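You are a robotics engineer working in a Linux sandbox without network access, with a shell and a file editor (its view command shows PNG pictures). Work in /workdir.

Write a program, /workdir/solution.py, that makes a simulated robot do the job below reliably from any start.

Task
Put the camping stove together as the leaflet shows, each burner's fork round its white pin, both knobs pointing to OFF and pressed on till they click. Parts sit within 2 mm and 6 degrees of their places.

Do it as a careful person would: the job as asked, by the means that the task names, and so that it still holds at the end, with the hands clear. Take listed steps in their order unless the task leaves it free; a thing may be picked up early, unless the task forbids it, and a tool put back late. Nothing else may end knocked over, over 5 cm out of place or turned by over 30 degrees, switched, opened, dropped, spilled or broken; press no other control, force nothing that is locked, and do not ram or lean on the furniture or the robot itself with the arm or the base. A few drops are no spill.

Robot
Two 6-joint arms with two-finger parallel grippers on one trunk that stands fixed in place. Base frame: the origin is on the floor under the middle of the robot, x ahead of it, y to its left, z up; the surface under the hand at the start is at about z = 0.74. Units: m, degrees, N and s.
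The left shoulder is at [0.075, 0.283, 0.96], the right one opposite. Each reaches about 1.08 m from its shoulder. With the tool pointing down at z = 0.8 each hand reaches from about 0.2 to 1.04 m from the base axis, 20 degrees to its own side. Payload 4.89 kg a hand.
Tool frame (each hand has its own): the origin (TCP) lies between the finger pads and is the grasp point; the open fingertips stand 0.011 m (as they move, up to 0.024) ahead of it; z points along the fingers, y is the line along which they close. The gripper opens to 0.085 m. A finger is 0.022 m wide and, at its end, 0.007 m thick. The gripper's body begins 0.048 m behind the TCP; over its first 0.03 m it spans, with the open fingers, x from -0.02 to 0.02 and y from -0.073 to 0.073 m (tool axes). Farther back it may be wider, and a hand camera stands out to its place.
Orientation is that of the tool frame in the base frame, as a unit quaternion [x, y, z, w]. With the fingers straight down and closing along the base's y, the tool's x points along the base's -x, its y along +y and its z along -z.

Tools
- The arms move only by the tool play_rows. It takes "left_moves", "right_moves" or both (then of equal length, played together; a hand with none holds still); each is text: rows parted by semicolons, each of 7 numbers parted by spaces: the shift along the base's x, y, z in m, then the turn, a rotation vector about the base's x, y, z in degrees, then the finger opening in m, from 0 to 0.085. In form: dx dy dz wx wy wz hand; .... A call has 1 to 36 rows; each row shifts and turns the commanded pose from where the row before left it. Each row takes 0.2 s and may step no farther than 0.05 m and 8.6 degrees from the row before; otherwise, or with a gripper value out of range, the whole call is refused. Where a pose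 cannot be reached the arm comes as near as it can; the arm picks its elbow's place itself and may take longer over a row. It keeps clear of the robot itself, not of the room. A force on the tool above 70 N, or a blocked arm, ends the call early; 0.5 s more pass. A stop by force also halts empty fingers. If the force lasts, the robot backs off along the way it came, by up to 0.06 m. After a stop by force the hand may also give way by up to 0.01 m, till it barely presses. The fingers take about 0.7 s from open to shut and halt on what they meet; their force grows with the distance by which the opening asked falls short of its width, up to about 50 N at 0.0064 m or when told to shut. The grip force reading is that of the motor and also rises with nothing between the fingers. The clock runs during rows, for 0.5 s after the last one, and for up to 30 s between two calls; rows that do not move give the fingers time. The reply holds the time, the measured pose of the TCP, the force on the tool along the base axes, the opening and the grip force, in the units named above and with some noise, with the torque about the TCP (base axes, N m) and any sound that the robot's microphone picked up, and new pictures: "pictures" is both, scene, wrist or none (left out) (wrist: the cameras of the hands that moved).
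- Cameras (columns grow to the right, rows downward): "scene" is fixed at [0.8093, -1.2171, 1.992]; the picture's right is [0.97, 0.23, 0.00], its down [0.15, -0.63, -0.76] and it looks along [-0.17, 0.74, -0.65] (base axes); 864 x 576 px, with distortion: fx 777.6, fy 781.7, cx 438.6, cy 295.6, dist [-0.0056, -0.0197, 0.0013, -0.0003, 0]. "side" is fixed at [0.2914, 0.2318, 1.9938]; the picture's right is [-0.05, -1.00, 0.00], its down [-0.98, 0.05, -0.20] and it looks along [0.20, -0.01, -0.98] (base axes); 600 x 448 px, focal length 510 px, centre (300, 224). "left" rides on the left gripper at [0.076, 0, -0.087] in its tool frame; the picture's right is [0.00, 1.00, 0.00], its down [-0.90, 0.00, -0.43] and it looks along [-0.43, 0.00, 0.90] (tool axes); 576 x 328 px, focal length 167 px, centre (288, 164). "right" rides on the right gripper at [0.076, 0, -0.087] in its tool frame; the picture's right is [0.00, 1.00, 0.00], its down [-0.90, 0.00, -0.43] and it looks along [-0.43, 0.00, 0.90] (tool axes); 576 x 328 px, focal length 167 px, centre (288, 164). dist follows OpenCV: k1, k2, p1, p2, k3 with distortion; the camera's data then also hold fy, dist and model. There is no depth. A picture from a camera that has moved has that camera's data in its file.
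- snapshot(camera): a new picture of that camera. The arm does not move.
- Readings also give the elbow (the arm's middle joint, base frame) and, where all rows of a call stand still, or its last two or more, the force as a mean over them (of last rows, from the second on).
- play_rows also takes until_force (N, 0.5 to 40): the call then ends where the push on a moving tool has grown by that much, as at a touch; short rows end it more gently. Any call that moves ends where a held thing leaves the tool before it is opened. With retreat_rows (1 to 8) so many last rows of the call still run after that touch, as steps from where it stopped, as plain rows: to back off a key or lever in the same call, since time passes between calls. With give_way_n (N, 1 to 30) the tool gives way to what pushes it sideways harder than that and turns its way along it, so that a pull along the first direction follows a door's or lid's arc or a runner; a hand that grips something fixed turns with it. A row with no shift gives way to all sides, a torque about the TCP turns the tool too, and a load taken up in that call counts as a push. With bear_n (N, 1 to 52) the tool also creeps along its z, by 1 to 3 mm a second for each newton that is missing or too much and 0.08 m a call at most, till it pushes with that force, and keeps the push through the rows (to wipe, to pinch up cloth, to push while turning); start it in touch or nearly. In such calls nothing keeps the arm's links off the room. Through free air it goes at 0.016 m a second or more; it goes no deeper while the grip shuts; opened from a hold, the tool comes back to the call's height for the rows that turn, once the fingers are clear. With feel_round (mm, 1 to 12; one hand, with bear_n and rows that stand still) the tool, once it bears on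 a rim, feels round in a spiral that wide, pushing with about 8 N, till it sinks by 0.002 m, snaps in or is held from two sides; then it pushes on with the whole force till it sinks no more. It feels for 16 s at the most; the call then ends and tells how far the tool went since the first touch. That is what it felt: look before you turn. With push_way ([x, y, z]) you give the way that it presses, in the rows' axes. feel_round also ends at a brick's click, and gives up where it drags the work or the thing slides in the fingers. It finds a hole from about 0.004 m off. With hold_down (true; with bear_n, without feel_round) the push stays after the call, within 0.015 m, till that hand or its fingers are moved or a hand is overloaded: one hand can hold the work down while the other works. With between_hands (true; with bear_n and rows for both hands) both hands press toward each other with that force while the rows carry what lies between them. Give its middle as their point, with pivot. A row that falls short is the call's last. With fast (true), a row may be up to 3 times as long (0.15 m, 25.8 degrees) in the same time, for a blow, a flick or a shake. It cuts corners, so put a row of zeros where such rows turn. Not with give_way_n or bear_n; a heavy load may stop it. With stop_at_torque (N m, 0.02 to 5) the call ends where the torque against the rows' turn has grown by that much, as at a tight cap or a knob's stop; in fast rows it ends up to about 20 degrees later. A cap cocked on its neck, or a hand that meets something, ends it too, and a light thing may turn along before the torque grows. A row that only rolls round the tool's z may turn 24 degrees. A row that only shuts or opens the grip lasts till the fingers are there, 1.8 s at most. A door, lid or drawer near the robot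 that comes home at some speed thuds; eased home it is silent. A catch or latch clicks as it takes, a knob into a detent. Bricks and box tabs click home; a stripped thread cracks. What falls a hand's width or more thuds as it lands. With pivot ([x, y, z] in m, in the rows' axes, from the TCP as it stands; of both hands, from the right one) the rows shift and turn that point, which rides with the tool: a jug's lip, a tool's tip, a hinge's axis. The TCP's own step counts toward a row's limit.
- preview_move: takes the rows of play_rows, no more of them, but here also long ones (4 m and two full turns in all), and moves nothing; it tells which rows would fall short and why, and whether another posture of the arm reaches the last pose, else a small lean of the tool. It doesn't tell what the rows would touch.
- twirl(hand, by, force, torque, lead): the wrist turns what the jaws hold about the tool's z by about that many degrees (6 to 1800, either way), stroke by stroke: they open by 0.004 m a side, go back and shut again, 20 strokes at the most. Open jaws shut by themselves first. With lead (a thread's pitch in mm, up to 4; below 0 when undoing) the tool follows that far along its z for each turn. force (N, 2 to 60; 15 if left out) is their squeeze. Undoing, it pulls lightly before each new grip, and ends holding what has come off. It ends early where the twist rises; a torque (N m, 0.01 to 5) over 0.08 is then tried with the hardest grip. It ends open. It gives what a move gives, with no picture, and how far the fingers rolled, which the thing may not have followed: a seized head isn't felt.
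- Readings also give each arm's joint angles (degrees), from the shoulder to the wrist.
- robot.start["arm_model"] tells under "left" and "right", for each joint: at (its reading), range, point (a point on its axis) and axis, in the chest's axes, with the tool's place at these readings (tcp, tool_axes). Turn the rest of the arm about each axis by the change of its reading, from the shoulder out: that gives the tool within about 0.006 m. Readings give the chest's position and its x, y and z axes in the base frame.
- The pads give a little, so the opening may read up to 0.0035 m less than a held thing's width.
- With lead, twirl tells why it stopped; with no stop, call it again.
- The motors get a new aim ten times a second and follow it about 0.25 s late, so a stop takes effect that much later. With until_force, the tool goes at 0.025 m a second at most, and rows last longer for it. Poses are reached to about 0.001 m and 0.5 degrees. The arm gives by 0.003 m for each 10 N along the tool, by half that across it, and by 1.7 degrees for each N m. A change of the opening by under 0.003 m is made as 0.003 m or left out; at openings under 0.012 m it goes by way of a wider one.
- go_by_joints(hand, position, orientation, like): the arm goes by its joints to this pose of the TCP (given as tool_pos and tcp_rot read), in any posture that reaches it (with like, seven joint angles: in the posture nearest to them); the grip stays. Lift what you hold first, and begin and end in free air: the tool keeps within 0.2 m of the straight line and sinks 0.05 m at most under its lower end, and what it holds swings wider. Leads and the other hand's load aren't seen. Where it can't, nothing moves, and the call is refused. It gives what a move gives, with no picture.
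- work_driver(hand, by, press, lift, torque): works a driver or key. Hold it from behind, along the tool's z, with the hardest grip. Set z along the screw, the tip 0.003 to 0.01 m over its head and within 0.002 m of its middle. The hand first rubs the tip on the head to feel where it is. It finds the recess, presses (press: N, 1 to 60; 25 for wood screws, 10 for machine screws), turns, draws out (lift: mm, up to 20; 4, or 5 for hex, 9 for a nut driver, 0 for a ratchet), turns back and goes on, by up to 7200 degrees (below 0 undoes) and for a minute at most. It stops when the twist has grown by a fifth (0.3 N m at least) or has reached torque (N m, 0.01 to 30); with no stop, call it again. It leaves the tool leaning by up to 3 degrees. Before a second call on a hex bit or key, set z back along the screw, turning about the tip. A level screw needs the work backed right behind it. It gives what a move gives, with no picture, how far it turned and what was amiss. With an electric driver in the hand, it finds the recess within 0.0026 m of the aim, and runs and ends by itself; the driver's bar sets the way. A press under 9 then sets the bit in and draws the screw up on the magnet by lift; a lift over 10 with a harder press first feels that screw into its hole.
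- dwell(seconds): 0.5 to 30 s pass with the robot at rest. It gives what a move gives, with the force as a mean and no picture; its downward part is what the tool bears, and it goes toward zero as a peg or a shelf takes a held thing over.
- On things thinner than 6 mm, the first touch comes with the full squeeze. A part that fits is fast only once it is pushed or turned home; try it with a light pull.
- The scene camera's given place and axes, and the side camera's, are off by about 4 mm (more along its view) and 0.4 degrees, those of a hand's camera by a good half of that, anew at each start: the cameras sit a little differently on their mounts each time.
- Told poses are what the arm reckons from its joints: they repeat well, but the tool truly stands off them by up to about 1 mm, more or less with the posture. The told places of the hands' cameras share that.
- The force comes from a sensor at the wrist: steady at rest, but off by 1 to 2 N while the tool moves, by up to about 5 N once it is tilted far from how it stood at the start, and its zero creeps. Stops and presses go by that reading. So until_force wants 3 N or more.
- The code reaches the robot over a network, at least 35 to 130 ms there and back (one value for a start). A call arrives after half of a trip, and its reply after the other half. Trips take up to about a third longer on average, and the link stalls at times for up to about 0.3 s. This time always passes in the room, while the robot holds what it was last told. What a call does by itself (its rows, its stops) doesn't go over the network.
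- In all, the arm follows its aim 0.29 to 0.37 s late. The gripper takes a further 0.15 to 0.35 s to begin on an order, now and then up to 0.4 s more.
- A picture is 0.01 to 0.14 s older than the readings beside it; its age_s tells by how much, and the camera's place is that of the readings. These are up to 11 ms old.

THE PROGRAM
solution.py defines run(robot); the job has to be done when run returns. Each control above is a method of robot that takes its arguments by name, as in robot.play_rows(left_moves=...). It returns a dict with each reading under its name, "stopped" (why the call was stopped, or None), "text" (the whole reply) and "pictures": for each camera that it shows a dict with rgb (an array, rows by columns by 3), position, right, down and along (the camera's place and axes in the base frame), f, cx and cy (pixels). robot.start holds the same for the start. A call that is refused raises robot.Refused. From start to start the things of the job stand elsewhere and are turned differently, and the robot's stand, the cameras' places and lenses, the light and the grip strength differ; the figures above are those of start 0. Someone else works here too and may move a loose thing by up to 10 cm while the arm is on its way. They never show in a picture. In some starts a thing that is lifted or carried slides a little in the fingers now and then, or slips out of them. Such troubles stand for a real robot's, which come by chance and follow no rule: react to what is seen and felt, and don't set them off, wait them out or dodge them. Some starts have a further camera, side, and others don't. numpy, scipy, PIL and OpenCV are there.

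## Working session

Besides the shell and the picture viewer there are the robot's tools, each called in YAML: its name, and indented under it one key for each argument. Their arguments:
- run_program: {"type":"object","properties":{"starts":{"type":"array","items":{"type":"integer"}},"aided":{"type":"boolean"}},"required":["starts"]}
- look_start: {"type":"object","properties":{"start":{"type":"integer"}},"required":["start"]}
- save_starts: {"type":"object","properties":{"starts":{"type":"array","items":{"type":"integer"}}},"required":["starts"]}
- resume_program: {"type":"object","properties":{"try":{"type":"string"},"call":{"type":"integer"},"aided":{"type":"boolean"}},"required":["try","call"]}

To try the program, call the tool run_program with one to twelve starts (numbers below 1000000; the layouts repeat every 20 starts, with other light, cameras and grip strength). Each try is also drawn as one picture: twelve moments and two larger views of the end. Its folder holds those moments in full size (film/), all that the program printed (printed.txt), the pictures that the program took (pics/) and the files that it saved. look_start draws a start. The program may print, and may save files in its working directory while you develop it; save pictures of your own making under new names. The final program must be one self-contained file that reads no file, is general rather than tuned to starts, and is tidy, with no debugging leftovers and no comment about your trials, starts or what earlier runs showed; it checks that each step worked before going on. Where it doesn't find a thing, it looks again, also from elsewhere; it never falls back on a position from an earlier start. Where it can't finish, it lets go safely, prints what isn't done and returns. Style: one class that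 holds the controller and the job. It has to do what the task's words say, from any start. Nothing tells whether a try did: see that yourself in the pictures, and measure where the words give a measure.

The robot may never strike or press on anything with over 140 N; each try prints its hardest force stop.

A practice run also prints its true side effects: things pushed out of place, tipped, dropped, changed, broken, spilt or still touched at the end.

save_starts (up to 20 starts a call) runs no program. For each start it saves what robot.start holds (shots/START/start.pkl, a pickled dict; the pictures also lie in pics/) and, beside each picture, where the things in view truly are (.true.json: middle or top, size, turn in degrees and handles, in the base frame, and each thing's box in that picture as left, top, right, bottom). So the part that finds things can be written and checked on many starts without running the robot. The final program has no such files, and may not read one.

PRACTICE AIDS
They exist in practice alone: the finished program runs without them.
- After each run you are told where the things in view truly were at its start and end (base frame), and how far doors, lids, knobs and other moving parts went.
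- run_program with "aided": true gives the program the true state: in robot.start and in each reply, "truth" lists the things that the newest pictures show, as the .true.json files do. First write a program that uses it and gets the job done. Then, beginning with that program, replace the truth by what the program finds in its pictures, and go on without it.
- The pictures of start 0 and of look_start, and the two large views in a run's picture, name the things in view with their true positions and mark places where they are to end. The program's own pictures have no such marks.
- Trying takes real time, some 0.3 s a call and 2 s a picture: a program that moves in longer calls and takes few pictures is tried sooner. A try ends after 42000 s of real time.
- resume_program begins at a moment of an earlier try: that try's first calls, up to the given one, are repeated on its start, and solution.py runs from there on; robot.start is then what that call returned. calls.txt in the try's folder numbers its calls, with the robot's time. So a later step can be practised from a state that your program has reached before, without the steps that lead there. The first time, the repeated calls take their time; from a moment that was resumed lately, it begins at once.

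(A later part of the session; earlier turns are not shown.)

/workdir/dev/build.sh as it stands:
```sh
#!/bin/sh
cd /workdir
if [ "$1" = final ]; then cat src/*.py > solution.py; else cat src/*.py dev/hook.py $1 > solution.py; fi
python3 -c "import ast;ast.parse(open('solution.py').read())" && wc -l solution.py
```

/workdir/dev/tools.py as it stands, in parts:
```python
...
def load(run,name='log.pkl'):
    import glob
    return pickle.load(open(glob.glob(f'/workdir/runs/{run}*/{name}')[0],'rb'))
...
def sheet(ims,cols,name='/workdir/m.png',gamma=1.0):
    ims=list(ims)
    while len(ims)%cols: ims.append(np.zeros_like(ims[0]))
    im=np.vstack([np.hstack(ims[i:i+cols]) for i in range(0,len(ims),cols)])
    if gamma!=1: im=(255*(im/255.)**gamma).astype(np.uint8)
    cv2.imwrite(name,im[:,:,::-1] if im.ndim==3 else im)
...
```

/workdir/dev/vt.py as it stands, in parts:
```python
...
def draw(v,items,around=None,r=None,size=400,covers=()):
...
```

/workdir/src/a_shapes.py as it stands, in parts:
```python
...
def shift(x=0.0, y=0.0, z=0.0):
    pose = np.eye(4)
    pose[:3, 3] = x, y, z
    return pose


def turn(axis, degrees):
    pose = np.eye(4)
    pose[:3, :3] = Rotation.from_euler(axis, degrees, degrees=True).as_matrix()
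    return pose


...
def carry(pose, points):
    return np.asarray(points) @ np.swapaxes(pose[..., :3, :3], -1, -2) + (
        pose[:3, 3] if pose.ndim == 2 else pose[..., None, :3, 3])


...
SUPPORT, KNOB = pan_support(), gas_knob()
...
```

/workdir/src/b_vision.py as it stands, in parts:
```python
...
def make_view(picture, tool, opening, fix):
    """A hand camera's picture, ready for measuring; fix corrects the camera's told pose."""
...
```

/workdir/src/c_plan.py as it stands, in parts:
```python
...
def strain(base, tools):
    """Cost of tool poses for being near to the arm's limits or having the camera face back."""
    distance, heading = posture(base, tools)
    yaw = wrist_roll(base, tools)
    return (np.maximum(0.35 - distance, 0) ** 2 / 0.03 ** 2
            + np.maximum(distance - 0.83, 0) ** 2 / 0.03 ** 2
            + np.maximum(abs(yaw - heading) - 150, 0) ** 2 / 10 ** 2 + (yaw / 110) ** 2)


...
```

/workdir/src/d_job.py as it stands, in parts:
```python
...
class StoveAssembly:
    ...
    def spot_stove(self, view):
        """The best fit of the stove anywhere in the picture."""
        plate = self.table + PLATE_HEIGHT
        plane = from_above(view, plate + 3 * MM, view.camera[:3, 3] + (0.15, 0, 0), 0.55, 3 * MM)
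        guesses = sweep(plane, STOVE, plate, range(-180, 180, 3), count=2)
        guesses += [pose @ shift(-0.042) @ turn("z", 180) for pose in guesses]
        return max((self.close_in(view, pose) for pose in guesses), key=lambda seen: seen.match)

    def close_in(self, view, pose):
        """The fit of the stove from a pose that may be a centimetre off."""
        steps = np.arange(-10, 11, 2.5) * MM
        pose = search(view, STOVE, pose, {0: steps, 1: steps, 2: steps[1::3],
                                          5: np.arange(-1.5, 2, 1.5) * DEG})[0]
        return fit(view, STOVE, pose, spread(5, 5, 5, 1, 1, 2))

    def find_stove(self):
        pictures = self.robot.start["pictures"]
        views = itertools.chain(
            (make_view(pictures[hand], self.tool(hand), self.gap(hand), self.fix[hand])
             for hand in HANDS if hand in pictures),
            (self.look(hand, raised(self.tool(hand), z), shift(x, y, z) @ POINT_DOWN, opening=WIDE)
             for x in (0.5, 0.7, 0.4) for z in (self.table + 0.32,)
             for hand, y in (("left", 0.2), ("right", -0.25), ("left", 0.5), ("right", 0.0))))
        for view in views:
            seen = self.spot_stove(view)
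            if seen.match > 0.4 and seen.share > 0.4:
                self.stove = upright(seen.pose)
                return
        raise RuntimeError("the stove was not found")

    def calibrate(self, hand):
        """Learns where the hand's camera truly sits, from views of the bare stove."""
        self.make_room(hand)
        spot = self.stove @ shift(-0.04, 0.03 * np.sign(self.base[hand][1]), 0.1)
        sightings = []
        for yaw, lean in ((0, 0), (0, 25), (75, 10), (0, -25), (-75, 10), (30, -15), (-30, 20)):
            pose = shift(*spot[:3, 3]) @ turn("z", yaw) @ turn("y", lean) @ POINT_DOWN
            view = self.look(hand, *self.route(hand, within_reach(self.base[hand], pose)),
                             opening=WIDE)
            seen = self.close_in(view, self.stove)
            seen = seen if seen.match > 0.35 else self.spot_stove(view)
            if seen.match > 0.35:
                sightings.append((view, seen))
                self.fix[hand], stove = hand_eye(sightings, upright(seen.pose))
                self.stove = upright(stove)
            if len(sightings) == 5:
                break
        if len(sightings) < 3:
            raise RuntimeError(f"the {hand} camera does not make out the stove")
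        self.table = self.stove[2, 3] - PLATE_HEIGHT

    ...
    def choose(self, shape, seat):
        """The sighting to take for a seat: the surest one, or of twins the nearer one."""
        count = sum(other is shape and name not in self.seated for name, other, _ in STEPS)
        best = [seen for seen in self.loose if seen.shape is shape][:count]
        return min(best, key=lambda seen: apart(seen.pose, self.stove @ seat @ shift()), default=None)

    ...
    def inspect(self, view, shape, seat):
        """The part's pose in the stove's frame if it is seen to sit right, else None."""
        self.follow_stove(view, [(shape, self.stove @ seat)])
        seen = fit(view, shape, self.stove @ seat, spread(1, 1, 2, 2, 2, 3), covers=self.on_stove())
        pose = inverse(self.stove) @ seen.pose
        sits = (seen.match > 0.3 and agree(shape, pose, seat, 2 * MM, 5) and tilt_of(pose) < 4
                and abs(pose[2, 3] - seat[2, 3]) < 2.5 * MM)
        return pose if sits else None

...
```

```bash
cd /workdir; python3 - <<'E'
s=open('src/d_job.py').read()
s=s.replace("if seen.match > 0.4 and seen.share > 0.4:","if seen.match > 0.28 and seen.share > 0.4:")
s=s.replace('''            seen = self.close_in(view, self.stove)
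            seen = seen if seen.match > 0.35 else self.spot_stove(view)
''','''            seen = self.close_in(view, self.stove) if sightings else self.spot_stove(view)
''')
s=s.replace("self.stove @ seat @ shift())","self.stove @ seat)")
open('src/d_job.py','w').write(s)
s=open('src/c_plan.py').read()
s=s.replace('''            + np.maximum(distance - 0.83, 0) ** 2 / 0.03 ** 2
''','''            + np.maximum(distance - 0.83, 0) ** 2 / 0.03 ** 2 + (distance - 0.55) ** 2 / 0.5 ** 2
''')
open('src/c_plan.py','w').write(s)
E
dev/build.sh
```

```text
1183 solution.py
```

run_program:
  starts: [0]
  aided: true

```text
start 0: the program ran to its end; ended at 699 s after 292 calls; force stops 2, the hardest at 76 N; side effects: cs knob small on the floor; picture: runs/006_start0/film.png
truly, at the start (base frame, m): large drip ring middle [0.494, -0.203, 0.747], turned 104.0 degrees; large burner base middle [0.687, 0.677, 0.751], turned -92.0 degrees; large flame ring middle [0.438, 0.05, 0.746], turned -90.0 degrees; large burner top middle [0.45, 0.473, 0.747], turned -117.0 degrees; pan support middle [0.781, 0.521, 0.766], turned -162.0 degrees; small drip ring middle [0.459, 0.724, 0.747], turned 121.0 degrees; small burner base middle [0.402, -0.033, 0.751], turned -137.0 degrees; small flame ring middle [0.42, 0.319, 0.746], turned -46.0 degrees; small burner top middle [0.443, 0.136, 0.747], turned -173.0 degrees; pan support middle [0.845, -0.143, 0.766], turned -97.0 degrees; gas knob middle [0.629, 0.479, 0.753], turned -55.0 degrees; gas knob middle [0.511, -0.071, 0.753], turned -109.0 degrees; camping stove middle [0.627, 0.2, 0.791], turned -90.0 degrees; leaflet middle [0.908, 0.188, 0.873], turned -86.0 degrees
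truly, at the end (base frame, m): large drip ring middle [0.643, 0.301, 0.817], turned 103.0 degrees; large burner base middle [0.635, 0.3, 0.829], turned -91.0 degrees; large flame ring middle [0.642, 0.3, 0.841], turned -91.0 degrees; large burner top middle [0.643, 0.299, 0.849], turned -118.0 degrees; pan support middle [0.642, 0.3, 0.836], turned 180.0 degrees; small drip ring middle [0.642, 0.1, 0.817], turned 121.0 degrees; small burner base middle [0.635, 0.1, 0.829], turned -91.0 degrees; small flame ring middle [0.64, 0.1, 0.841], turned -45.0 degrees; small burner top middle [0.639, 0.1, 0.849], turned -172.0 degrees; pan support middle [0.642, 0.1, 0.836], turned 90.0 degrees; gas knob middle [0.561, 0.252, 0.824], turned -87.0 degrees; gas knob middle [0.358, 0.298, 0.013], turned 11.0 degrees
 (501.5 -69.0 780.7 y-16.8 t0.0) put yaw 0
  scan #232 v98 knob 0.44 (502 -69 y-18)
  close #233 v99 (508.7 -70.7 739.8 y-18.6 t0.0) score 0.65  TRUE [0.511, -0.071, 0.753] y-109.0 t0 z0.74
  held #237 v100 [-0.1  0.4 -0.7  0.   4.9 -0.5] m0.82 (506.6 -69.6 756.0 y-18.1 t4.9)  TRUE [0.511, -0.071, 0.769] y-108.0 t0 z0.755
  pick #237 v100 True gap 8.8
  held #238 v101 [-0.1  0.4 -0.3 -0.1  0.6 -0.2] m0.74 (537.8 245.4 838.9 y0.2 t0.3)  TRUE [0.541, 0.245, 0.852] y-90.0 t5 z0.837
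  follow #238 v101 (640.2 200.5 809.5 y0.1 t0.0)
  down #242 v101 False [ 0.8 -0.1 27.5] [0.1, -0.7, 2.5]
  held #243 v102 [-0.1 -0.  -0.2 -0.2 -0.   0.7] m0.70 (539.4 245.2 838.3 y-0.5 t0.5)  TRUE [0.542, 0.245, 0.851] y-90.0 t6 z0.836
  follow #243 v102 (640.3 200.5 809.7 y0.2 t0.0)
  down #247 v102 False [-0.6  0.4 26.1] [0.6, 0.4, 2.4]
  held #248 v103 [-0.8 -0.  -0.  -0.1 -1.5  0.5] m0.75 (538.7 245.5 836.7 y-0.3 t1.7)  TRUE [0.54, 0.245, 0.85] y-90.0 t9 z0.834
  follow #248 v103 (640.1 200.4 809.8 y0.1 t0.0)
  down #252 v103 False [ 0.8  0.  26. ] [0.5, 0.5, 2.8]
  held #253 v104 [-0.3  0.   0.1 -0.1 -0.2  0.1] m0.76 (539.2 245.4 836.6 y-0.3 t0.4)  TRUE [0.541, 0.245, 0.851] y-90.0 t7 z0.835
  follow #253 v104 (640.3 200.5 809.8 y0.1 t0.0)
   #256 STOP stopped in row 2 (left hand): the force on the tool passed its limit at 76 N (the readings are from after the stop); the commanded pose is now the measured one
  down #259 v104 False [ 1.4 -0.2 25.7] [0.5, -0.4, 1.2]
  held #260 v105 [ 0.1 -0.1  0.   0.  -0.2 -0.1] m0.77 (540.3 245.7 836.6 y0.2 t0.4)  TRUE [0.542, 0.245, 0.851] y-89.0 t7 z0.835
  follow #260 v105 (640.4 200.6 809.8 y0.1 t0.0)
   #263 STOP stopped in row 2 (left hand): the force on the tool passed its limit at 73 N (the readings are from after the stop); the commanded pose is now the measured one
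  down #266 v105 False [ 2.3 -0.3 25.9] [0.0, -0.3, 2.5]
  place #266 v105 False gap 8.8 (538.2 244.4 876.4 y0.6 t4.1)
   #268 heard thud, thud
  scan #269 v107 
  scan #270 v108 
  scan #271 v109 
  scan #273 v110 
  scan #274 v111 
  scan #275 v112 Stop 0.31 (658 -459 y-0)
  scan #277 v113 
  scan #278 v114 
  scan #279 v115 
  scan #281 v116 
  scan #282 v117 
  scan #283 v118 Stop 0.31 (658 -459 y-0)
  scan #285 v119 
  scan #286 v120 
  scan #287 v121 
  scan #289 v122 
  scan #290 v123 
  scan #291 v124 Stop 0.31 (658 -459 y-0)
Stopped: the left gas knob could not be fitted
Not done: left gas knob, right gas knob
calls 292 pictures 124 time 699.0 real 1045 cpu 30
```

```bash
cd /workdir; cut -c1-230 runs/006_start0/printed.txt | head -190
```

```text
  stove #0 v0 (640.8 198.6 816.5 y0.2 t0.4) m0.54 s0.99
  stove #0 v0 (640.7 198.6 817.2 y-179.5 t0.3) m0.31 s0.95
  stove #0 v0 (598.5 198.6 816.1 y-179.9 t0.4) m0.18 s0.99
  stove #0 v0 (691.9 196.4 821.4 y-0.6 t1.6) m0.12 s0.95
  stove #2 v1 (640.7 198.6 815.4 y0.0 t0.3) m0.68 s0.85
  stove #2 v1 (640.7 198.6 815.4 y0.0 t0.3) m0.68 s0.85
  stove #2 v1 (598.6 196.2 816.3 y-180.0 t0.5) m0.16 s0.91
  stove #2 v1 (597.8 198.8 816.6 y-179.2 t0.6) m0.12 s0.92
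  stove #3 v2 (643.4 198.4 813.7 y0.1 t0.5) m0.74 s0.68
  stove #4 v3 (640.0 199.2 809.1 y0.1 t0.2) m0.66 s0.87
  stove #5 v4 (639.1 200.4 809.0 y0.2 t0.1) m0.61 s0.99
  stove #6 v5 (639.5 200.0 808.5 y0.1 t0.6) m0.59 s0.92
 calibrated left [ 0.7 -3.6  4.7  0.2  0.2 -0.1] (639.1 200.0 809.0 y0.2 t0.0)
  scan #7 v6 Lflame 0.87 (438 49 y0); Sflame 0.81 (419 318 y0); Ltop 0.80 (448 472 y0); Stop 0.73 (442 136 y0); knob 0.46 (616 472 y31)
  scan #8 v7 Ltop 0.79 (450 473 y-0); Sdrip 0.68 (458 723 y0); knob 0.46 (616 472 y31); Sbase 0.31 (700 675 y109); knob 0.27 (620 485 y-130)
  scan #9 v8 Ltop 0.79 (450 473 y-0); Sdrip 0.68 (458 723 y0); support 0.65 (781 521 y63); Lbase 0.64 (692 676 y179); knob 0.57 (630 479 y40)
  stove #11 v9 (639.2 201.6 808.0 y-0.1 t0.3) m0.57 s0.84
  stove #11 v9 (639.5 201.7 807.9 y0.1 t0.3) m0.52 s0.84
  stove #11 v9 (597.0 201.4 808.3 y179.9 t0.4) m0.16 s0.90
  stove #11 v9 (606.2 202.5 809.3 y-177.0 t1.3) m0.11 s0.84
  stove #12 v10 (638.6 201.7 808.1 y-0.2 t0.1) m0.58 s0.62
  stove #13 v11 (638.3 200.6 809.0 y-0.0 t0.2) m0.47 s0.85
  stove #14 v12 (639.6 201.1 809.7 y0.1 t0.1) m0.52 s0.99
  stove #15 v13 (639.2 200.7 808.9 y0.1 t0.6) m0.57 s0.85
 calibrated right [-1.3  1.5 -1.8  0.2  0.  -0.3] (639.2 200.8 809.7 y0.2 t0.0)
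  scan #16 v14 Stop 0.95 (442 137 y0); Lflame 0.77 (438 51 y0); Sflame 0.69 (419 320 y0); Sbase 0.54 (406 -37 y133); knob 0.33 (505 -60 y159)
  scan #17 v15 Lflame 0.71 (437 50 y0); Ldrip 0.68 (494 -202 y0); Sbase 0.56 (406 -37 y134); knob 0.32 (510 -78 y155)
  scan #18 v16 Ldrip 0.68 (494 -202 y0); support 0.54 (845 -141 y38); knob 0.32 (510 -78 y155); Stop 0.31 (658 -459 y-0); Sbase 0.31 (918 -178 y93)
== large drip ring #18 v16 t=80
  plan #20 v16 left cost 6.0 take (494.3 -139.8 768.6 y0.0 t21.0) put yaw 0
  scan #21 v17 Sbase 0.56 (404 -37 y133); Sdrip 0.38 (491 -209 y0); knob 0.37 (501 -76 y158); knob 0.28 (516 -68 y-37)
  scan #22 v18 Lflame 0.85 (438 50 y0); Sflame 0.81 (420 318 y0); Ltop 0.78 (448 472 y0); Stop 0.75 (443 136 y0); knob 0.57 (630 479 y40)
  scan #23 v19 Ltop 0.82 (450 473 y-0); Sdrip 0.67 (458 723 y0); Lbase 0.64 (692 676 y179); knob 0.28 (619 485 y-129)
  scan #24 v20 Ltop 0.82 (450 473 y-0); Sdrip 0.67 (458 723 y0); support 0.65 (781 521 y63); Lbase 0.64 (692 676 y178); knob 0.55 (629 479 y42); knob 0.26 (624 490 y32)
  scan #26 v21 Stop 0.95 (442 137 y0); Lflame 0.78 (438 51 y0); Sflame 0.71 (419 320 y0); Sbase 0.53 (406 -37 y134); knob 0.29 (505 -60 y-27)
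  scan #27 v22 Lflame 0.71 (437 50 y0); Ldrip 0.69 (494 -202 y0); Sbase 0.58 (406 -37 y134); knob 0.37 (511 -78 y163)
  scan #28 v23 Ldrip 0.69 (494 -202 y0); support 0.55 (845 -141 y38); knob 0.37 (511 -78 y163); Stop 0.31 (658 -459 y-0); Sbase 0.28 (920 -179 y99)
  plan #30 v23 left cost 6.0 take (494.4 -139.6 768.6 y0.0 t21.0) put yaw 0
  scan #31 v24 Ldrip 0.68 (493 -202 y0); Sbase 0.58 (404 -37 y133); knob 0.37 (503 -76 y165); knob 0.27 (516 -67 y-46)
  close #32 v25 (493.4 -201.8 739.4 y0.0 t0.1) score 0.65  TRUE [0.494, -0.203, 0.747] y104.0 t0 z0.74
  held #36 v26 [ 0.2  0.6  1.1  0.7 -0.3  0.1] m0.73 (493.3 -202.3 753.7 y0.0 t0.6)  TRUE [0.494, -0.201, 0.763] y103.0 t1 z0.754
  pick #36 v26 True gap 3.5
  held #37 v27 [ 0.2  0.5  1.2  0.2 -0.4  0.2] m0.64 (638.9 300.8 856.6 y-0.0 t0.7)  TRUE [0.639, 0.302, 0.866] y103.0 t0 z0.858
  follow #37 v27 (639.5 199.7 809.7 y0.1 t0.0)
  down #39 v27 True [ 0.3 -0.  -2.5] [0.6, 0.8, 1.0]
  place #39 v27 True gap 3.5 (639.8 361.7 838.6 y-0.2 t20.2)
  follow #41 v28 (639.9 199.8 809.9 y0.1 t0.0)
  inspect #41 v28 [ 0.7 -0.1 -1.6 -0.5  0.1  0. ]  TRUE [0.64, 0.301, 0.817] y103.0 t0 z0.81
== small drip ring #41 v28 t=154
  plan #42 v28 left cost 6.0 take (457.6 779.5 768.4 y-0.0 t21.0) put yaw 0
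  scan #43 v29 Sdrip 0.67 (458 724 y0)
  close #44 v30 (458.7 724.7 739.6 y-0.0 t0.1) score 0.61  TRUE [0.459, 0.724, 0.747] y121.0 t0 z0.74
  held #48 v31 [-0.2  0.3  1.4  0.4 -0.8 -0.1] m0.65 (459.2 724.3 753.6 y0.4 t0.7)  TRUE [0.458, 0.726, 0.763] y121.0 t0 z0.755
  pick #48 v31 True gap 3.5
  held #49 v32 [ 0.7  0.6  0.4  0.5 -0.5  0.3] m0.60 (640.2 99.1 856.8 y0.1 t0.6)  TRUE [0.64, 0.101, 0.866] y121.0 t0 z0.858
  follow #49 v32 (638.9 199.8 809.6 y0.1 t0.0)
  down #51 v32 True [ 0.3 -0.  -2. ] [-0.3, 0.3, 1.5]
  place #51 v32 True gap 3.5 (639.7 156.2 838.8 y-0.2 t20.4)
  follow #53 v33 (639.2 199.8 809.7 y0.1 t0.0)
  inspect #53 v33 [ 0.6  0.  -1.5 -0.5  0.1 -0. ]  TRUE [0.64, 0.101, 0.817] y121.0 t0 z0.81
== large burner base #53 v33 t=182
  plan #54 v33 left cost 0.6 take (691.9 676.0 766.2 y-1.6 t0.0) put yaw 0
  scan #55 v34 support 0.66 (781 522 y63); Lbase 0.61 (692 676 y178); knob 0.55 (629 479 y42); knob 0.26 (624 490 y32)
  close #56 v35 (692.6 676.6 739.0 y178.7 t0.0) score 0.62  TRUE [0.687, 0.677, 0.751] y-92.0 t0 z0.74
  held #60 v36 [-0.5  0.7  0.4  0.1 -0.1  0.1] m0.72 (692.9 677.6 753.1 y178.6 t0.2)  TRUE [0.687, 0.678, 0.766] y-92.0 t0 z0.754
  pick #60 v36 True gap 56.0
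  held #61 v37 [-0.3  0.1 -0.1  0.  -0.4 -0. ] m0.67 (638.7 299.3 844.3 y-179.8 t0.7)  TRUE [0.633, 0.299, 0.857] y-90.0 t0 z0.845
  follow #61 v37 (639.7 199.8 809.8 y0.2 t0.0)
  down #63 v37 True [ 0.5 -0.1 -1. ] [0.0, 0.2, 1.2]
  place #63 v37 True gap 56.0 (638.8 298.9 844.1 y-0.0 t0.9)
  follow #65 v38 (639.5 200.0 809.6 y0.2 t0.0)
  inspect #65 v38 [-0.2  0.4 -1.  -0.3  0.4 -0. ]  TRUE [0.634, 0.3, 0.829] y-90.0 t0 z0.818
== small burner base #65 v38 t=207
  plan #66 v38 left cost 0.7 take (404.2 -37.1 768.6 y-46.6 t0.0) put yaw 0
  scan #67 v39 Stop 0.84 (441 136 y0); Lflame 0.78 (436 50 y0); Sbase 0.65 (405 -37 y133); knob 0.60 (508 -70 y-17); knob 0.27 (496 -63 y-22)
  close #68 v40 (404.7 -36.2 739.2 y133.9 t0.0) score 0.70  TRUE [0.402, -0.033, 0.751] y-137.0 t0 z0.74
  held #72 v41 [-0.6  0.1  0.1 -0.2  0.1  0.7] m0.68 (405.2 -36.1 753.3 y133.2 t0.2)  TRUE [0.402, -0.032, 0.766] y-137.0 t0 z0.754
  pick #72 v41 True gap 44.0
  held #73 v42 [-0.6  0.4  0.  -0.  -0.4 -0.5] m0.73 (639.5 99.7 843.4 y-179.7 t0.2)  TRUE [0.634, 0.1, 0.856] y-90.0 t0 z0.844
  follow #73 v42 (638.5 199.9 809.6 y0.2 t0.0)
  down #75 v42 True [-0.1 -0.4 -0.8] [0.8, 0.4, 1.1]
  place #75 v42 True gap 44.0 (638.1 98.9 846.5 y0.7 t0.3)
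  follow #77 v43 (638.5 199.9 809.6 y0.2 t0.0)
  inspect #77 v43 [ 0.2  0.3 -0.8 -0.3  0.4 -0.3]  TRUE [0.633, 0.1, 0.829] y-90.0 t0 z0.818
== large flame ring #77 v43 t=231
  plan #78 v43 left cost 0.5 take (436.3 50.2 762.8 y0.0 t0.0) put yaw 0
  scan #79 v44 Stop 0.82 (441 136 y0); Lflame 0.75 (436 50 y0); knob 0.60 (508 -70 y-17); knob 0.32 (497 -64 y-49)
  close #80 v45 (436.9 50.0 739.4 y0.0 t0.0) score 0.74  TRUE [0.438, 0.05, 0.746] y-90.0 t0 z0.74
  held #84 v46 [-0.5  0.3  0.8  0.  -0.1 -0. ] m0.86 (437.5 50.1 753.1 y0.0 t0.1)  TRUE [0.438, 0.05, 0.761] y-90.0 t0 z0.755
  pick #84 v46 True gap 54.0
  held #85 v47 [ 0.   0.4 -0.   0.1 -0.  -0.1] m0.83 (638.1 300.2 856.2 y0.1 t0.3)  TRUE [0.638, 0.3, 0.864] y-90.0 t0 z0.857
  follow #85 v47 (639.7 199.8 809.7 y0.2 t0.0)
  down #89 v47 True [ 1.  -0.3 -1.4] [0.3, 0.5, 1.9]
  place #89 v47 True gap 54.0 (639.8 298.9 857.7 y0.7 t0.2)
  follow #91 v48 (639.7 200.0 809.6 y0.2 t0.0)
  inspect #91 v48 [ 0.4 -0.5  0.   0.9 -0.3 -0. ]  TRUE [0.641, 0.3, 0.841] y-90.0 t0 z0.835
== small flame ring #91 v48 t=257
  plan #92 v48 left cost 0.7 take (419.2 319.7 764.9 y0.0 t0.0) put yaw 0
  scan #93 v49 Stop 0.82 (441 136 y0); Ltop 0.78 (448 472 y0); Sflame 0.76 (419 319 y-0)
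  close #94 v50 (419.4 318.9 739.6 y0.0 t0.0) score 0.71  TRUE [0.42, 0.319, 0.746] y-46.0 t0 z0.74
  held #98 v51 [-0.6  0.8  1.  -0.  -0.1  0.1] m0.81 (419.7 320.2 753.6 y-0.1 t0.1)  TRUE [0.42, 0.32, 0.761] y-45.0 t0 z0.755
  pick #98 v51 True gap 40.5
  held #99 v52 [ 0.1 -0.4  0.1  0.2  0.1  0. ] m0.81 (640.6 100.0 855.5 y-0.0 t0.3)  TRUE [0.641, 0.1, 0.864] y-45.0 t0 z0.857
  follow #99 v52 (638.6 199.7 809.5 y0.2 t0.0)
  down #101 v52 True [ 0.5 -0.3 -1. ] [0.6, 0.8, 1.2]
  place #101 v52 True gap 40.5 (639.6 98.8 859.5 y0.8 t0.8)
  follow #103 v53 (638.5 200.0 809.5 y0.2 t0.0)
  inspect #103 v53 [-0.  -0.2 -0.5 -0.2 -0.5 -0. ]  TRUE [0.64, 0.1, 0.841] y-44.0 t0 z0.835
== large burner top #103 v53 t=279
  plan #104 v53 left cost 2.1 take (448.2 471.9 761.9 y0.0 t0.0) put yaw 0
  scan #105 v54 Ltop 0.90 (448 473 y-0); knob 0.59 (626 479 y38); knob 0.26 (607 477 y18)
  close #106 v55 (449.1 472.6 739.5 y0.0 t0.0) score 0.75  TRUE [0.45, 0.473, 0.747] y-117.0 t0 z0.74
  held #110 v56 [ 0.5  0.5 -0.4  0.1  1.1 -0. ] m0.63 (448.4 472.6 755.0 y0.0 t1.1)  TRUE [0.45, 0.473, 0.762] y-117.0 t0 z0.755
  pick #110 v56 True gap 57.5
  held #111 v57 [-0.   0.1  0.3 -0.1  0.7  0. ] m0.71 (638.6 299.9 860.9 y0.1 t1.0)  TRUE [0.64, 0.3, 0.869] y-117.0 t1 z0.861
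  follow #111 v57 (639.7 199.8 809.7 y0.2 t0.0)
  down #115 v57 True [-0.2 -0.4  0. ] [0.5, 0.7, 1.5]
  place #115 v57 True gap 57.5 (638.9 298.8 863.9 y0.2 t2.1)
  follow #117 v58 (639.4 199.8 809.5 y0.2 t0.0)
  inspect #117 v58 [-0.2 -0.5 -0.5  0.7 -3.5  0. ]  TRUE [0.641, 0.299, 0.849] y-117.0 t0 z0.842
== small burner top #117 v58 t=305
  plan #118 v58 left cost 2.1 take (440.7 135.7 764.3 y0.0 t0.0) put yaw 0
  scan #119 v59 Stop 0.84 (440 136 y-0); knob 0.32 (497 -64 y-49)
  close #120 v60 (441.3 136.5 739.5 y0.0 t0.0) score 0.79  TRUE [0.443, 0.136, 0.747] y-173.0 t0 z0.74
  held #124 v61 [ 0.1  0.4  0.3 -0.1  1.7  0. ] m0.83 (440.8 136.7 753.9 y-0.0 t1.7)  TRUE [0.443, 0.137, 0.762] y-173.0 t0 z0.754
  pick #124 v61 True gap 45.5
  held #125 v62 [ 0.3  0.   0.1 -0.   0.1  0. ] m0.72 (639.8 99.9 861.6 y-0.0 t0.0)  TRUE [0.641, 0.1, 0.87] y-173.0 t2 z0.862
  follow #125 v62 (638.4 199.9 809.5 y0.2 t0.0)
  down #127 v62 True [-0.1 -0.1  0.1] [-0.2, 0.2, 1.4]
  place #127 v62 True gap 45.5 (638.9 99.4 866.7 y0.3 t1.5)
  follow #129 v63 (638.6 200.0 809.3 y0.2 t0.0)
  inspect #129 v63 [ 0.4  0.4 -0.2  0.2  1.1 -0. ]  TRUE [0.641, 0.1, 0.849] y-172.0 t0 z0.842
== large pan support #129 v63 t=328
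  plan #130 v63 left cost 4.2 take (738.9 542.6 802.0 y153.4 t0.0) put yaw 45
  scan #131 v64 support 0.70 (781 521 y63); knob 0.54 (630 478 y35); knob 0.31 (643 480 y-100); knob 0.26 (607 477 y18)
  close #132 v65 (780.7 520.9 739.4 y63.4 t0.1) score 0.75  TRUE [0.781, 0.521, 0.766] y-162.0 t0 z0.74
  held #136 v66 [ 0.2 -0.9 -0.2 -0.   0.   0.1] m0.79 (781.4 522.0 753.6 y63.5 t0.1)  TRUE [0.782, 0.522, 0.781] y-162.0 t0 z0.754
  pick #136 v66 True gap 4.7
  held #137 v67 [-0.4  0.2  0.3 -0.2  0.  -0. ] m0.81 (638.5 300.2 829.5 y45.3 t0.1)  TRUE [0.639, 0.3, 0.857] y-180.0 t0 z0.83
  follow #137 v67 (639.5 200.2 809.3 y0.7 t0.0)
  down #141 v67 True [ 1.  -0.1 -0.4] [2.4, 0.2, 7.6]
  place #141 v67 True gap 4.7 (605.0 332.6 872.3 y135.8 t0.3)
  follow #143 v68 (639.2 200.5 809.2 y0.7 t0.0)
  inspect #143 v68 [ 0.6 -1.3  0.2 -0.2  0.3  0.2]  TRUE [0.64, 0.3, 0.836] y-179.0 t0 z0.81
== small pan support #143 v68 t=359
  plan #145 v68 right cost 4.3 take (807.6 -169.8 802.1 y37.8 t0.0) put yaw 46
  scan #146 v69 support 0.61 (845 -142 y38)
  close #147 v70 (845.3 -141.7 739.2 y38.0 t0.0) score 0.64  TRUE [0.845, -0.143, 0.766] y-97.0 t0 z0.74
  held #151 v71 [ 0.2  0.5  0.5 -0.2 -0.3 -0.2] m0.70 (844.5 -141.2 753.3 y38.2 t0.3)  TRUE [0.845, -0.143, 0.781] y-97.0 t0 z0.754
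  pick #151 v71 True gap 4.7
  held #152 v72 [ 0.2 -0.3 -0.   0.1 -0.3  0.2] m0.70 (640.5 101.0 829.5 y-134.4 t0.4)  TRUE [0.641, 0.1, 0.857] y91.0 t1 z0.829
  follow #152 v72 (638.2 200.7 809.1 y0.2 t0.0)
  down #155 v72 True [-0.3  0.1  0.3] [0.2, -0.7, -1.5]
  place #155 v72 True gap 4.7 (671.0 133.6 873.0 y-135.0 t0.5)
  follow #157 v73 (638.0 200.9 808.6 y0.2 t0.0)
  inspect #157 v73 [ 0.   0.2 -1.1  0.2 -0.4  0. ]  TRUE [0.639, 0.1, 0.836] y90.0 t0 z0.81
== left gas knob #157 v73 t=394
  plan #159 v73 left cost 36.1 take (630.3 477.9 780.7 y35.0 t0.0) put yaw 0
  scan #160 v74 knob 0.43 (622 474 y36)
  plan #161 v74 left cost 0.1 take (622.3 473.9 780.7 y36.0 t0.0) put yaw 0
  scan #162 v75 knob 0.29 (622 474 y-132)
  plan #163 v75 left cost 36.3 take (496.9 -63.8 780.7 y-49.4 t0.0) put yaw 0
  scan #164 v76 knob 0.27 (503 -66 y176)
  plan #165 v76 left cost 1.4 take (621.9 474.0 780.7 y-131.5 t0.0) put yaw 0
  scan #166 v77 knob 0.34 (634 484 y34)
  plan #167 v77 left cost 0.1 take (634.0 483.8 780.7 y33.9 t0.0) put yaw 0
  scan #168 v78 knob 0.36 (623 474 y-142)
  scan #169 v79 knob 0.36 (623 474 y-142)
  scan #170 v80 knob 0.36 (623 474 y-142); knob 0.30 (619 484 y-138)
  scan #171 v81 knob 0.52 (629 479 y32)
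  scan #173 v82 knob 0.50 (510 -70 y-7); knob 0.27 (506 -60 y-28)
  scan #174 v83 knob 0.31 (510 -78 y-26)
  scan #175 v84 Stop 0.31 (658 -459 y-0); knob 0.31 (510 -78 y-26)
  plan #177 v84 left cost 0.1 take (629.0 478.5 780.7 y32.0 t0.0) put yaw 0
  scan #178 v85 knob 0.31 (622 475 y-133)
  plan #179 v85 left cost 1.5 take (622.4 474.6 780.7 y-132.9 t0.0) put yaw 0
  scan #180 v86 knob 0.59 (630 479 y35)
  plan #181 v86 left cost 0.1 take (629.6 479.3 780.8 y34.8 t0.0) put yaw 0
  scan #182 v87 knob 0.39 (623 474 y34)
  plan #183 v87 left cost 0.1 take (622.7 474.4 780.7 y34.2 t0.0) put yaw 0
  scan #184 v88 knob 0.44 (622 474 y34)
  close #185 v89 (628.1 478.2 739.9 y33.2 t0.0) score 0.65  TRUE [0.629, 0.479, 0.753] y-55.0 t0 z0.74
  held #189 v90 [-0.4  0.8 -0.8 -0.1  4.1 -0.8] m0.84 (626.1 478.3 756.0 y33.9 t4.1)  TRUE [0.629, 0.48, 0.769] y-57.0 t0 z0.755
  pick #189 v90 True gap 8.8
  held #190 v91 [ 0.4  0.   0.   0.   1.1 -0.1] m0.78 (535.2 245.6 837.5 y0.1 t1.3)  TRUE [0.538, 0.245, 0.85] y-91.0 t4 z0.836
  follow #190 v91 (638.4 200.6 809.7 y0.3 t0.0)
   #197 ["left joints allow a turn about the tool's z of: [180.0, -170.0]"] [([0.5341, 0.2446, 0.8522], [-10.6, -0.6, 29.5])]
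   #198 heard snap
   #198 ["left joints allow a turn about the tool's z of: [180.0, -170.0]", 'heard: snap'] [([0.5348, 0.2445, 0.8513], [-12.6, 1.1, 51.3])]
  down #198 v91 False [-0.4  0.1  0.7] [-12.6, 1.1, 51.3]
```

View /workdir/runs/006_start0/film.png

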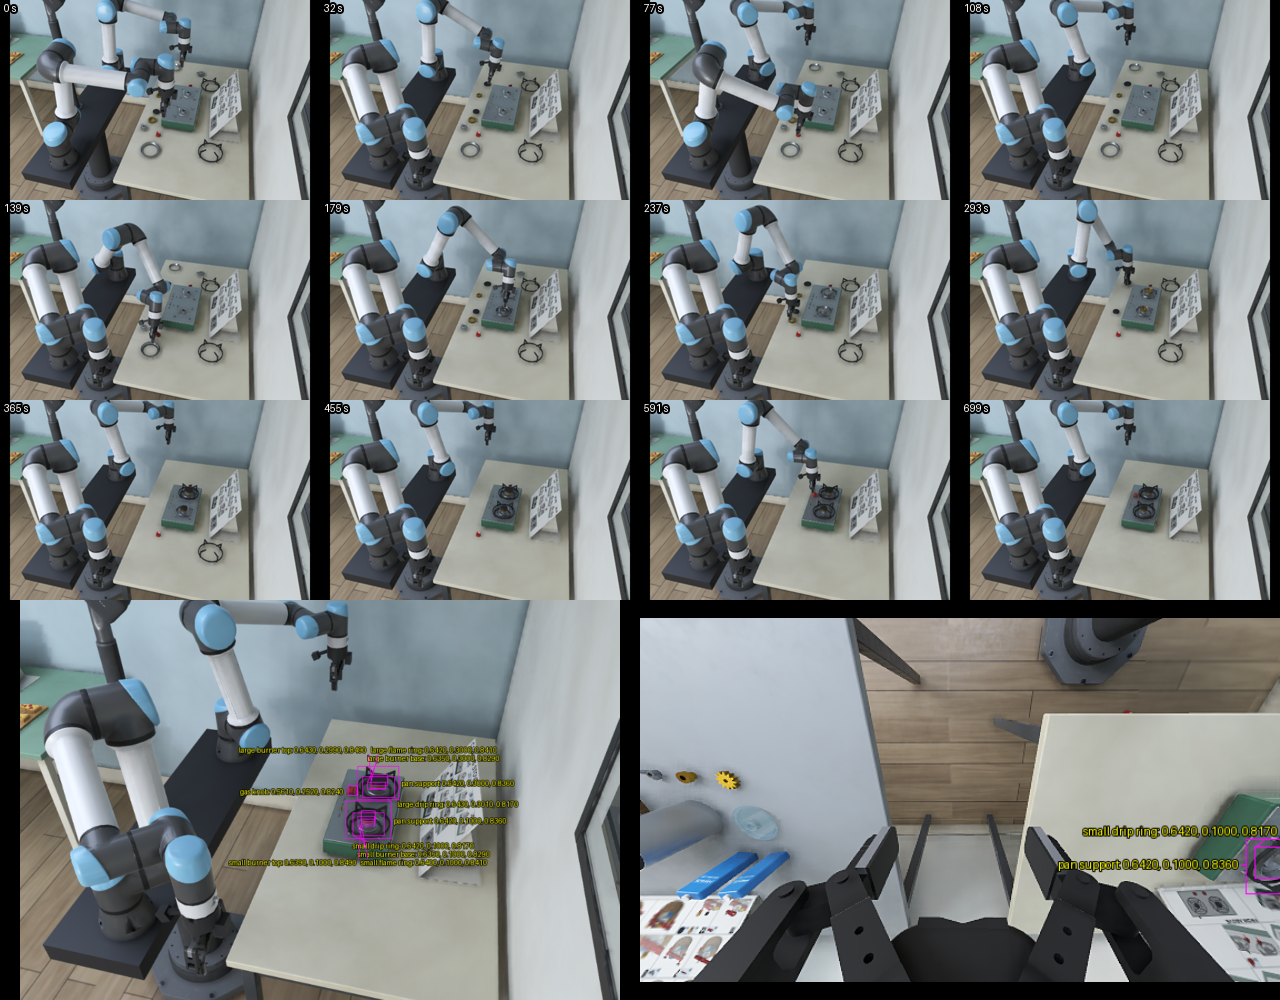

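```bash
cd /workdir; cut -c1-230 runs/006_start0/printed.txt | sed -n 190,235p; cat >> dev/vt.py <<'E'
def LV(e,fix=None):
    p=dict(e['picture']); p['rgb']=cv2.imdecode(e['png'],1)
    v=make_view(p,e['tool'],e['opening'],e['fix'] if fix is None else fix); v.rgb=p['rgb']; return v
def runs(*pats):
    return [(d.split('/')[-1],pickle.load(open(d+'/log.pkl','rb'))) for p in pats for d in sorted(glob.glob(f'/workdir/runs/{p}*')) if glob.glob(d+'/log.pkl')]
E
cat > dev/t9.py <<'E'
exec(open('/workdir/dev/vt.py').read())
L=load('006'); ims=[]
K1=shift(0.629,0.479,0.74)@turn('z',35); K2=shift(0.511,-0.071,0.74)@turn('z',-19)
for i,K in ((89,K1),(99,K2),(88,K1),(86,K1),(55,K1),(64,K1),(65,K1),(39,K2),(40,K2),(45,K2),(25,K2),(15,K2)):
    v=LV(L[i]); ims.append(draw(v,[(KNOB,K)],carry(K,[0,0,0.013]),0.026,size=320))
for i,K in ((89,K1),(99,K2),(88,K1),(86,K1),(55,K1),(64,K1)):
    v=LV(L[i]); ims.append(draw(v,[],carry(K,[0,0,0.013]),0.026,size=320))
sheet(ims,6)
E
python3 dev/t9.py
```

```text
  down #198 v91 False [-0.4  0.1  0.7] [-12.6, 1.1, 51.3]
  held #199 v92 [-0.2 -0.1 -0.9  0.   4.   0.1] m0.81 (534.2 245.2 812.6 y0.2 t4.1)  TRUE [0.538, 0.245, 0.825] y-91.0 t0 z0.811
  follow #199 v92 (638.8 200.5 809.5 y0.3 t0.0)
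   #200 heard pop
   #206 heard snap
   #206 ["left joints allow a turn about the tool's z of: [180.0, -170.0]", 'heard: snap'] [([0.5336, 0.2444, 0.8514], [-6.9, 0.6, 28.9])]
   #207 ["left joints allow a turn about the tool's z of: [180.0, -170.0]"] [([0.5335, 0.2444, 0.8513], [-13.0, 1.9, 51.2])]
  down #207 v92 False [-1.1 -0.   2. ] [-13.0, 1.9, 51.2]
  held #208 v93 [ 0.6  0.  -0.2  0.   1.8  0. ] m0.83 (533.7 245.1 812.6 y0.5 t2.7)  TRUE [0.538, 0.245, 0.825] y-90.0 t2 z0.811
  follow #208 v93 (638.5 200.4 809.5 y0.2 t0.0)
   #210 heard pop
   #213 ["left joints allow a turn about the tool's z of: [180.0, -170.0]"] [([0.5349, 0.2445, 0.8534], [-2.8, 2.3, 29.9])]
   #214 heard snap
   #214 ["left joints allow a turn about the tool's z of: [180.0, -170.0]", 'heard: snap'] [([0.5348, 0.2449, 0.8522], [-8.0, 3.1, 52.1])]
  down #214 v93 False [0.3 0.5 3.1] [-8.0, 3.1, 52.1]
  held #215 v94 [ 0.7 -0.1 -0.1  0.1  4.  -0. ] m0.80 (534.9 245.5 813.7 y0.4 t3.5)  TRUE [0.54, 0.245, 0.825] y-90.0 t0 z0.811
  follow #215 v94 (640.1 200.3 809.5 y-0.0 t0.0)
   #217 heard pop
  down #221 v94 False [-0.4 -0.3 16.9] [0.4, 0.8, 1.5]
  held #222 v95 [ 0.1  0.2  0.4  0.   1.1 -0.3] m0.80 (538.2 245.4 830.0 y0.3 t0.9)  TRUE [0.543, 0.245, 0.842] y-90.0 t3 z0.827
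  follow #222 v95 (640.2 200.7 809.7 y0.2 t0.0)
  down #226 v95 False [-0.1 -0.1 16.3] [0.7, -0.8, 1.0]
  place #226 v95 False gap 8.8 (535.4 244.5 865.8 y-0.6 t16.6)
  plan #229 v96 left cost 0.1 take (510.3 -77.9 780.7 y-25.8 t0.0) put yaw 0
  scan #230 v97 knob 0.39 (502 -69 y-17)
  plan #231 v97 left cost 0.1 take (501.5 -69.0 780.7 y-16.8 t0.0) put yaw 0
  scan #232 v98 knob 0.44 (502 -69 y-18)
  close #233 v99 (508.7 -70.7 739.8 y-18.6 t0.0) score 0.65  TRUE [0.511, -0.071, 0.753] y-109.0 t0 z0.74
  held #237 v100 [-0.1  0.4 -0.7  0.   4.9 -0.5] m0.82 (506.6 -69.6 756.0 y-18.1 t4.9)  TRUE [0.511, -0.071, 0.769] y-108.0 t0 z0.755
  pick #237 v100 True gap 8.8
  held #238 v101 [-0.1  0.4 -0.3 -0.1  0.6 -0.2] m0.74 (537.8 245.4 838.9 y0.2 t0.3)  TRUE [0.541, 0.245, 0.852] y-90.0 t5 z0.837
  follow #238 v101 (640.2 200.5 809.5 y0.1 t0.0)
  down #242 v101 False [ 0.8 -0.1 27.5] [0.1, -0.7, 2.5]
  held #243 v102 [-0.1 -0.  -0.2 -0.2 -0.   0.7] m0.70 (539.4 245.2 838.3 y-0.5 t0.5)  TRUE [0.542, 0.245, 0.851] y-90.0 t6 z0.836
  follow #243 v102 (640.3 200.5 809.7 y0.2 t0.0)
  down #247 v102 False [-0.6  0.4 26.1] [0.6, 0.4, 2.4]
  held #248 v103 [-0.8 -0.  -0.  -0.1 -1.5  0.5] m0.75 (538.7 245.5 836.7 y-0.3 t1.7)  TRUE [0.54, 0.245, 0.85] y-90.0 t9 z0.834
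  follow #248 v103 (640.1 200.4 809.8 y0.1 t0.0)
  down #252 v103 False [ 0.8  0.  26. ] [0.5, 0.5, 2.8]
  held #253 v104 [-0.3  0.   0.1 -0.1 -0.2  0.1] m0.76 (539.2 245.4 836.6 y-0.3 t0.4)  TRUE [0.541, 0.245, 0.851] y-90.0 t7 z0.835
  follow #253 v104 (640.3 200.5 809.8 y0.1 t0.0)
   #256 STOP stopped in row 2 (left hand): the force on the tool passed its limit at 76 N (the readings are from after the stop); the commanded pose is now the measured one
  down #259 v104 False [ 1.4 -0.2 25.7] [0.5, -0.4, 1.2]
  held #260 v105 [ 0.1 -0.1  0.   0.  -0.2 -0.1] m0.77 (540.3 245.7 836.6 y0.2 t0.4)  TRUE [0.542, 0.245, 0.851] y-89.0 t7 z0.835
  follow #260 v105 (640.4 200.6 809.8 y0.1 t0.0)
   #263 STOP stopped in row 2 (left hand): the force on the tool passed its limit at 73 N (the readings are from after the stop); the commanded pose is now the measured one
```

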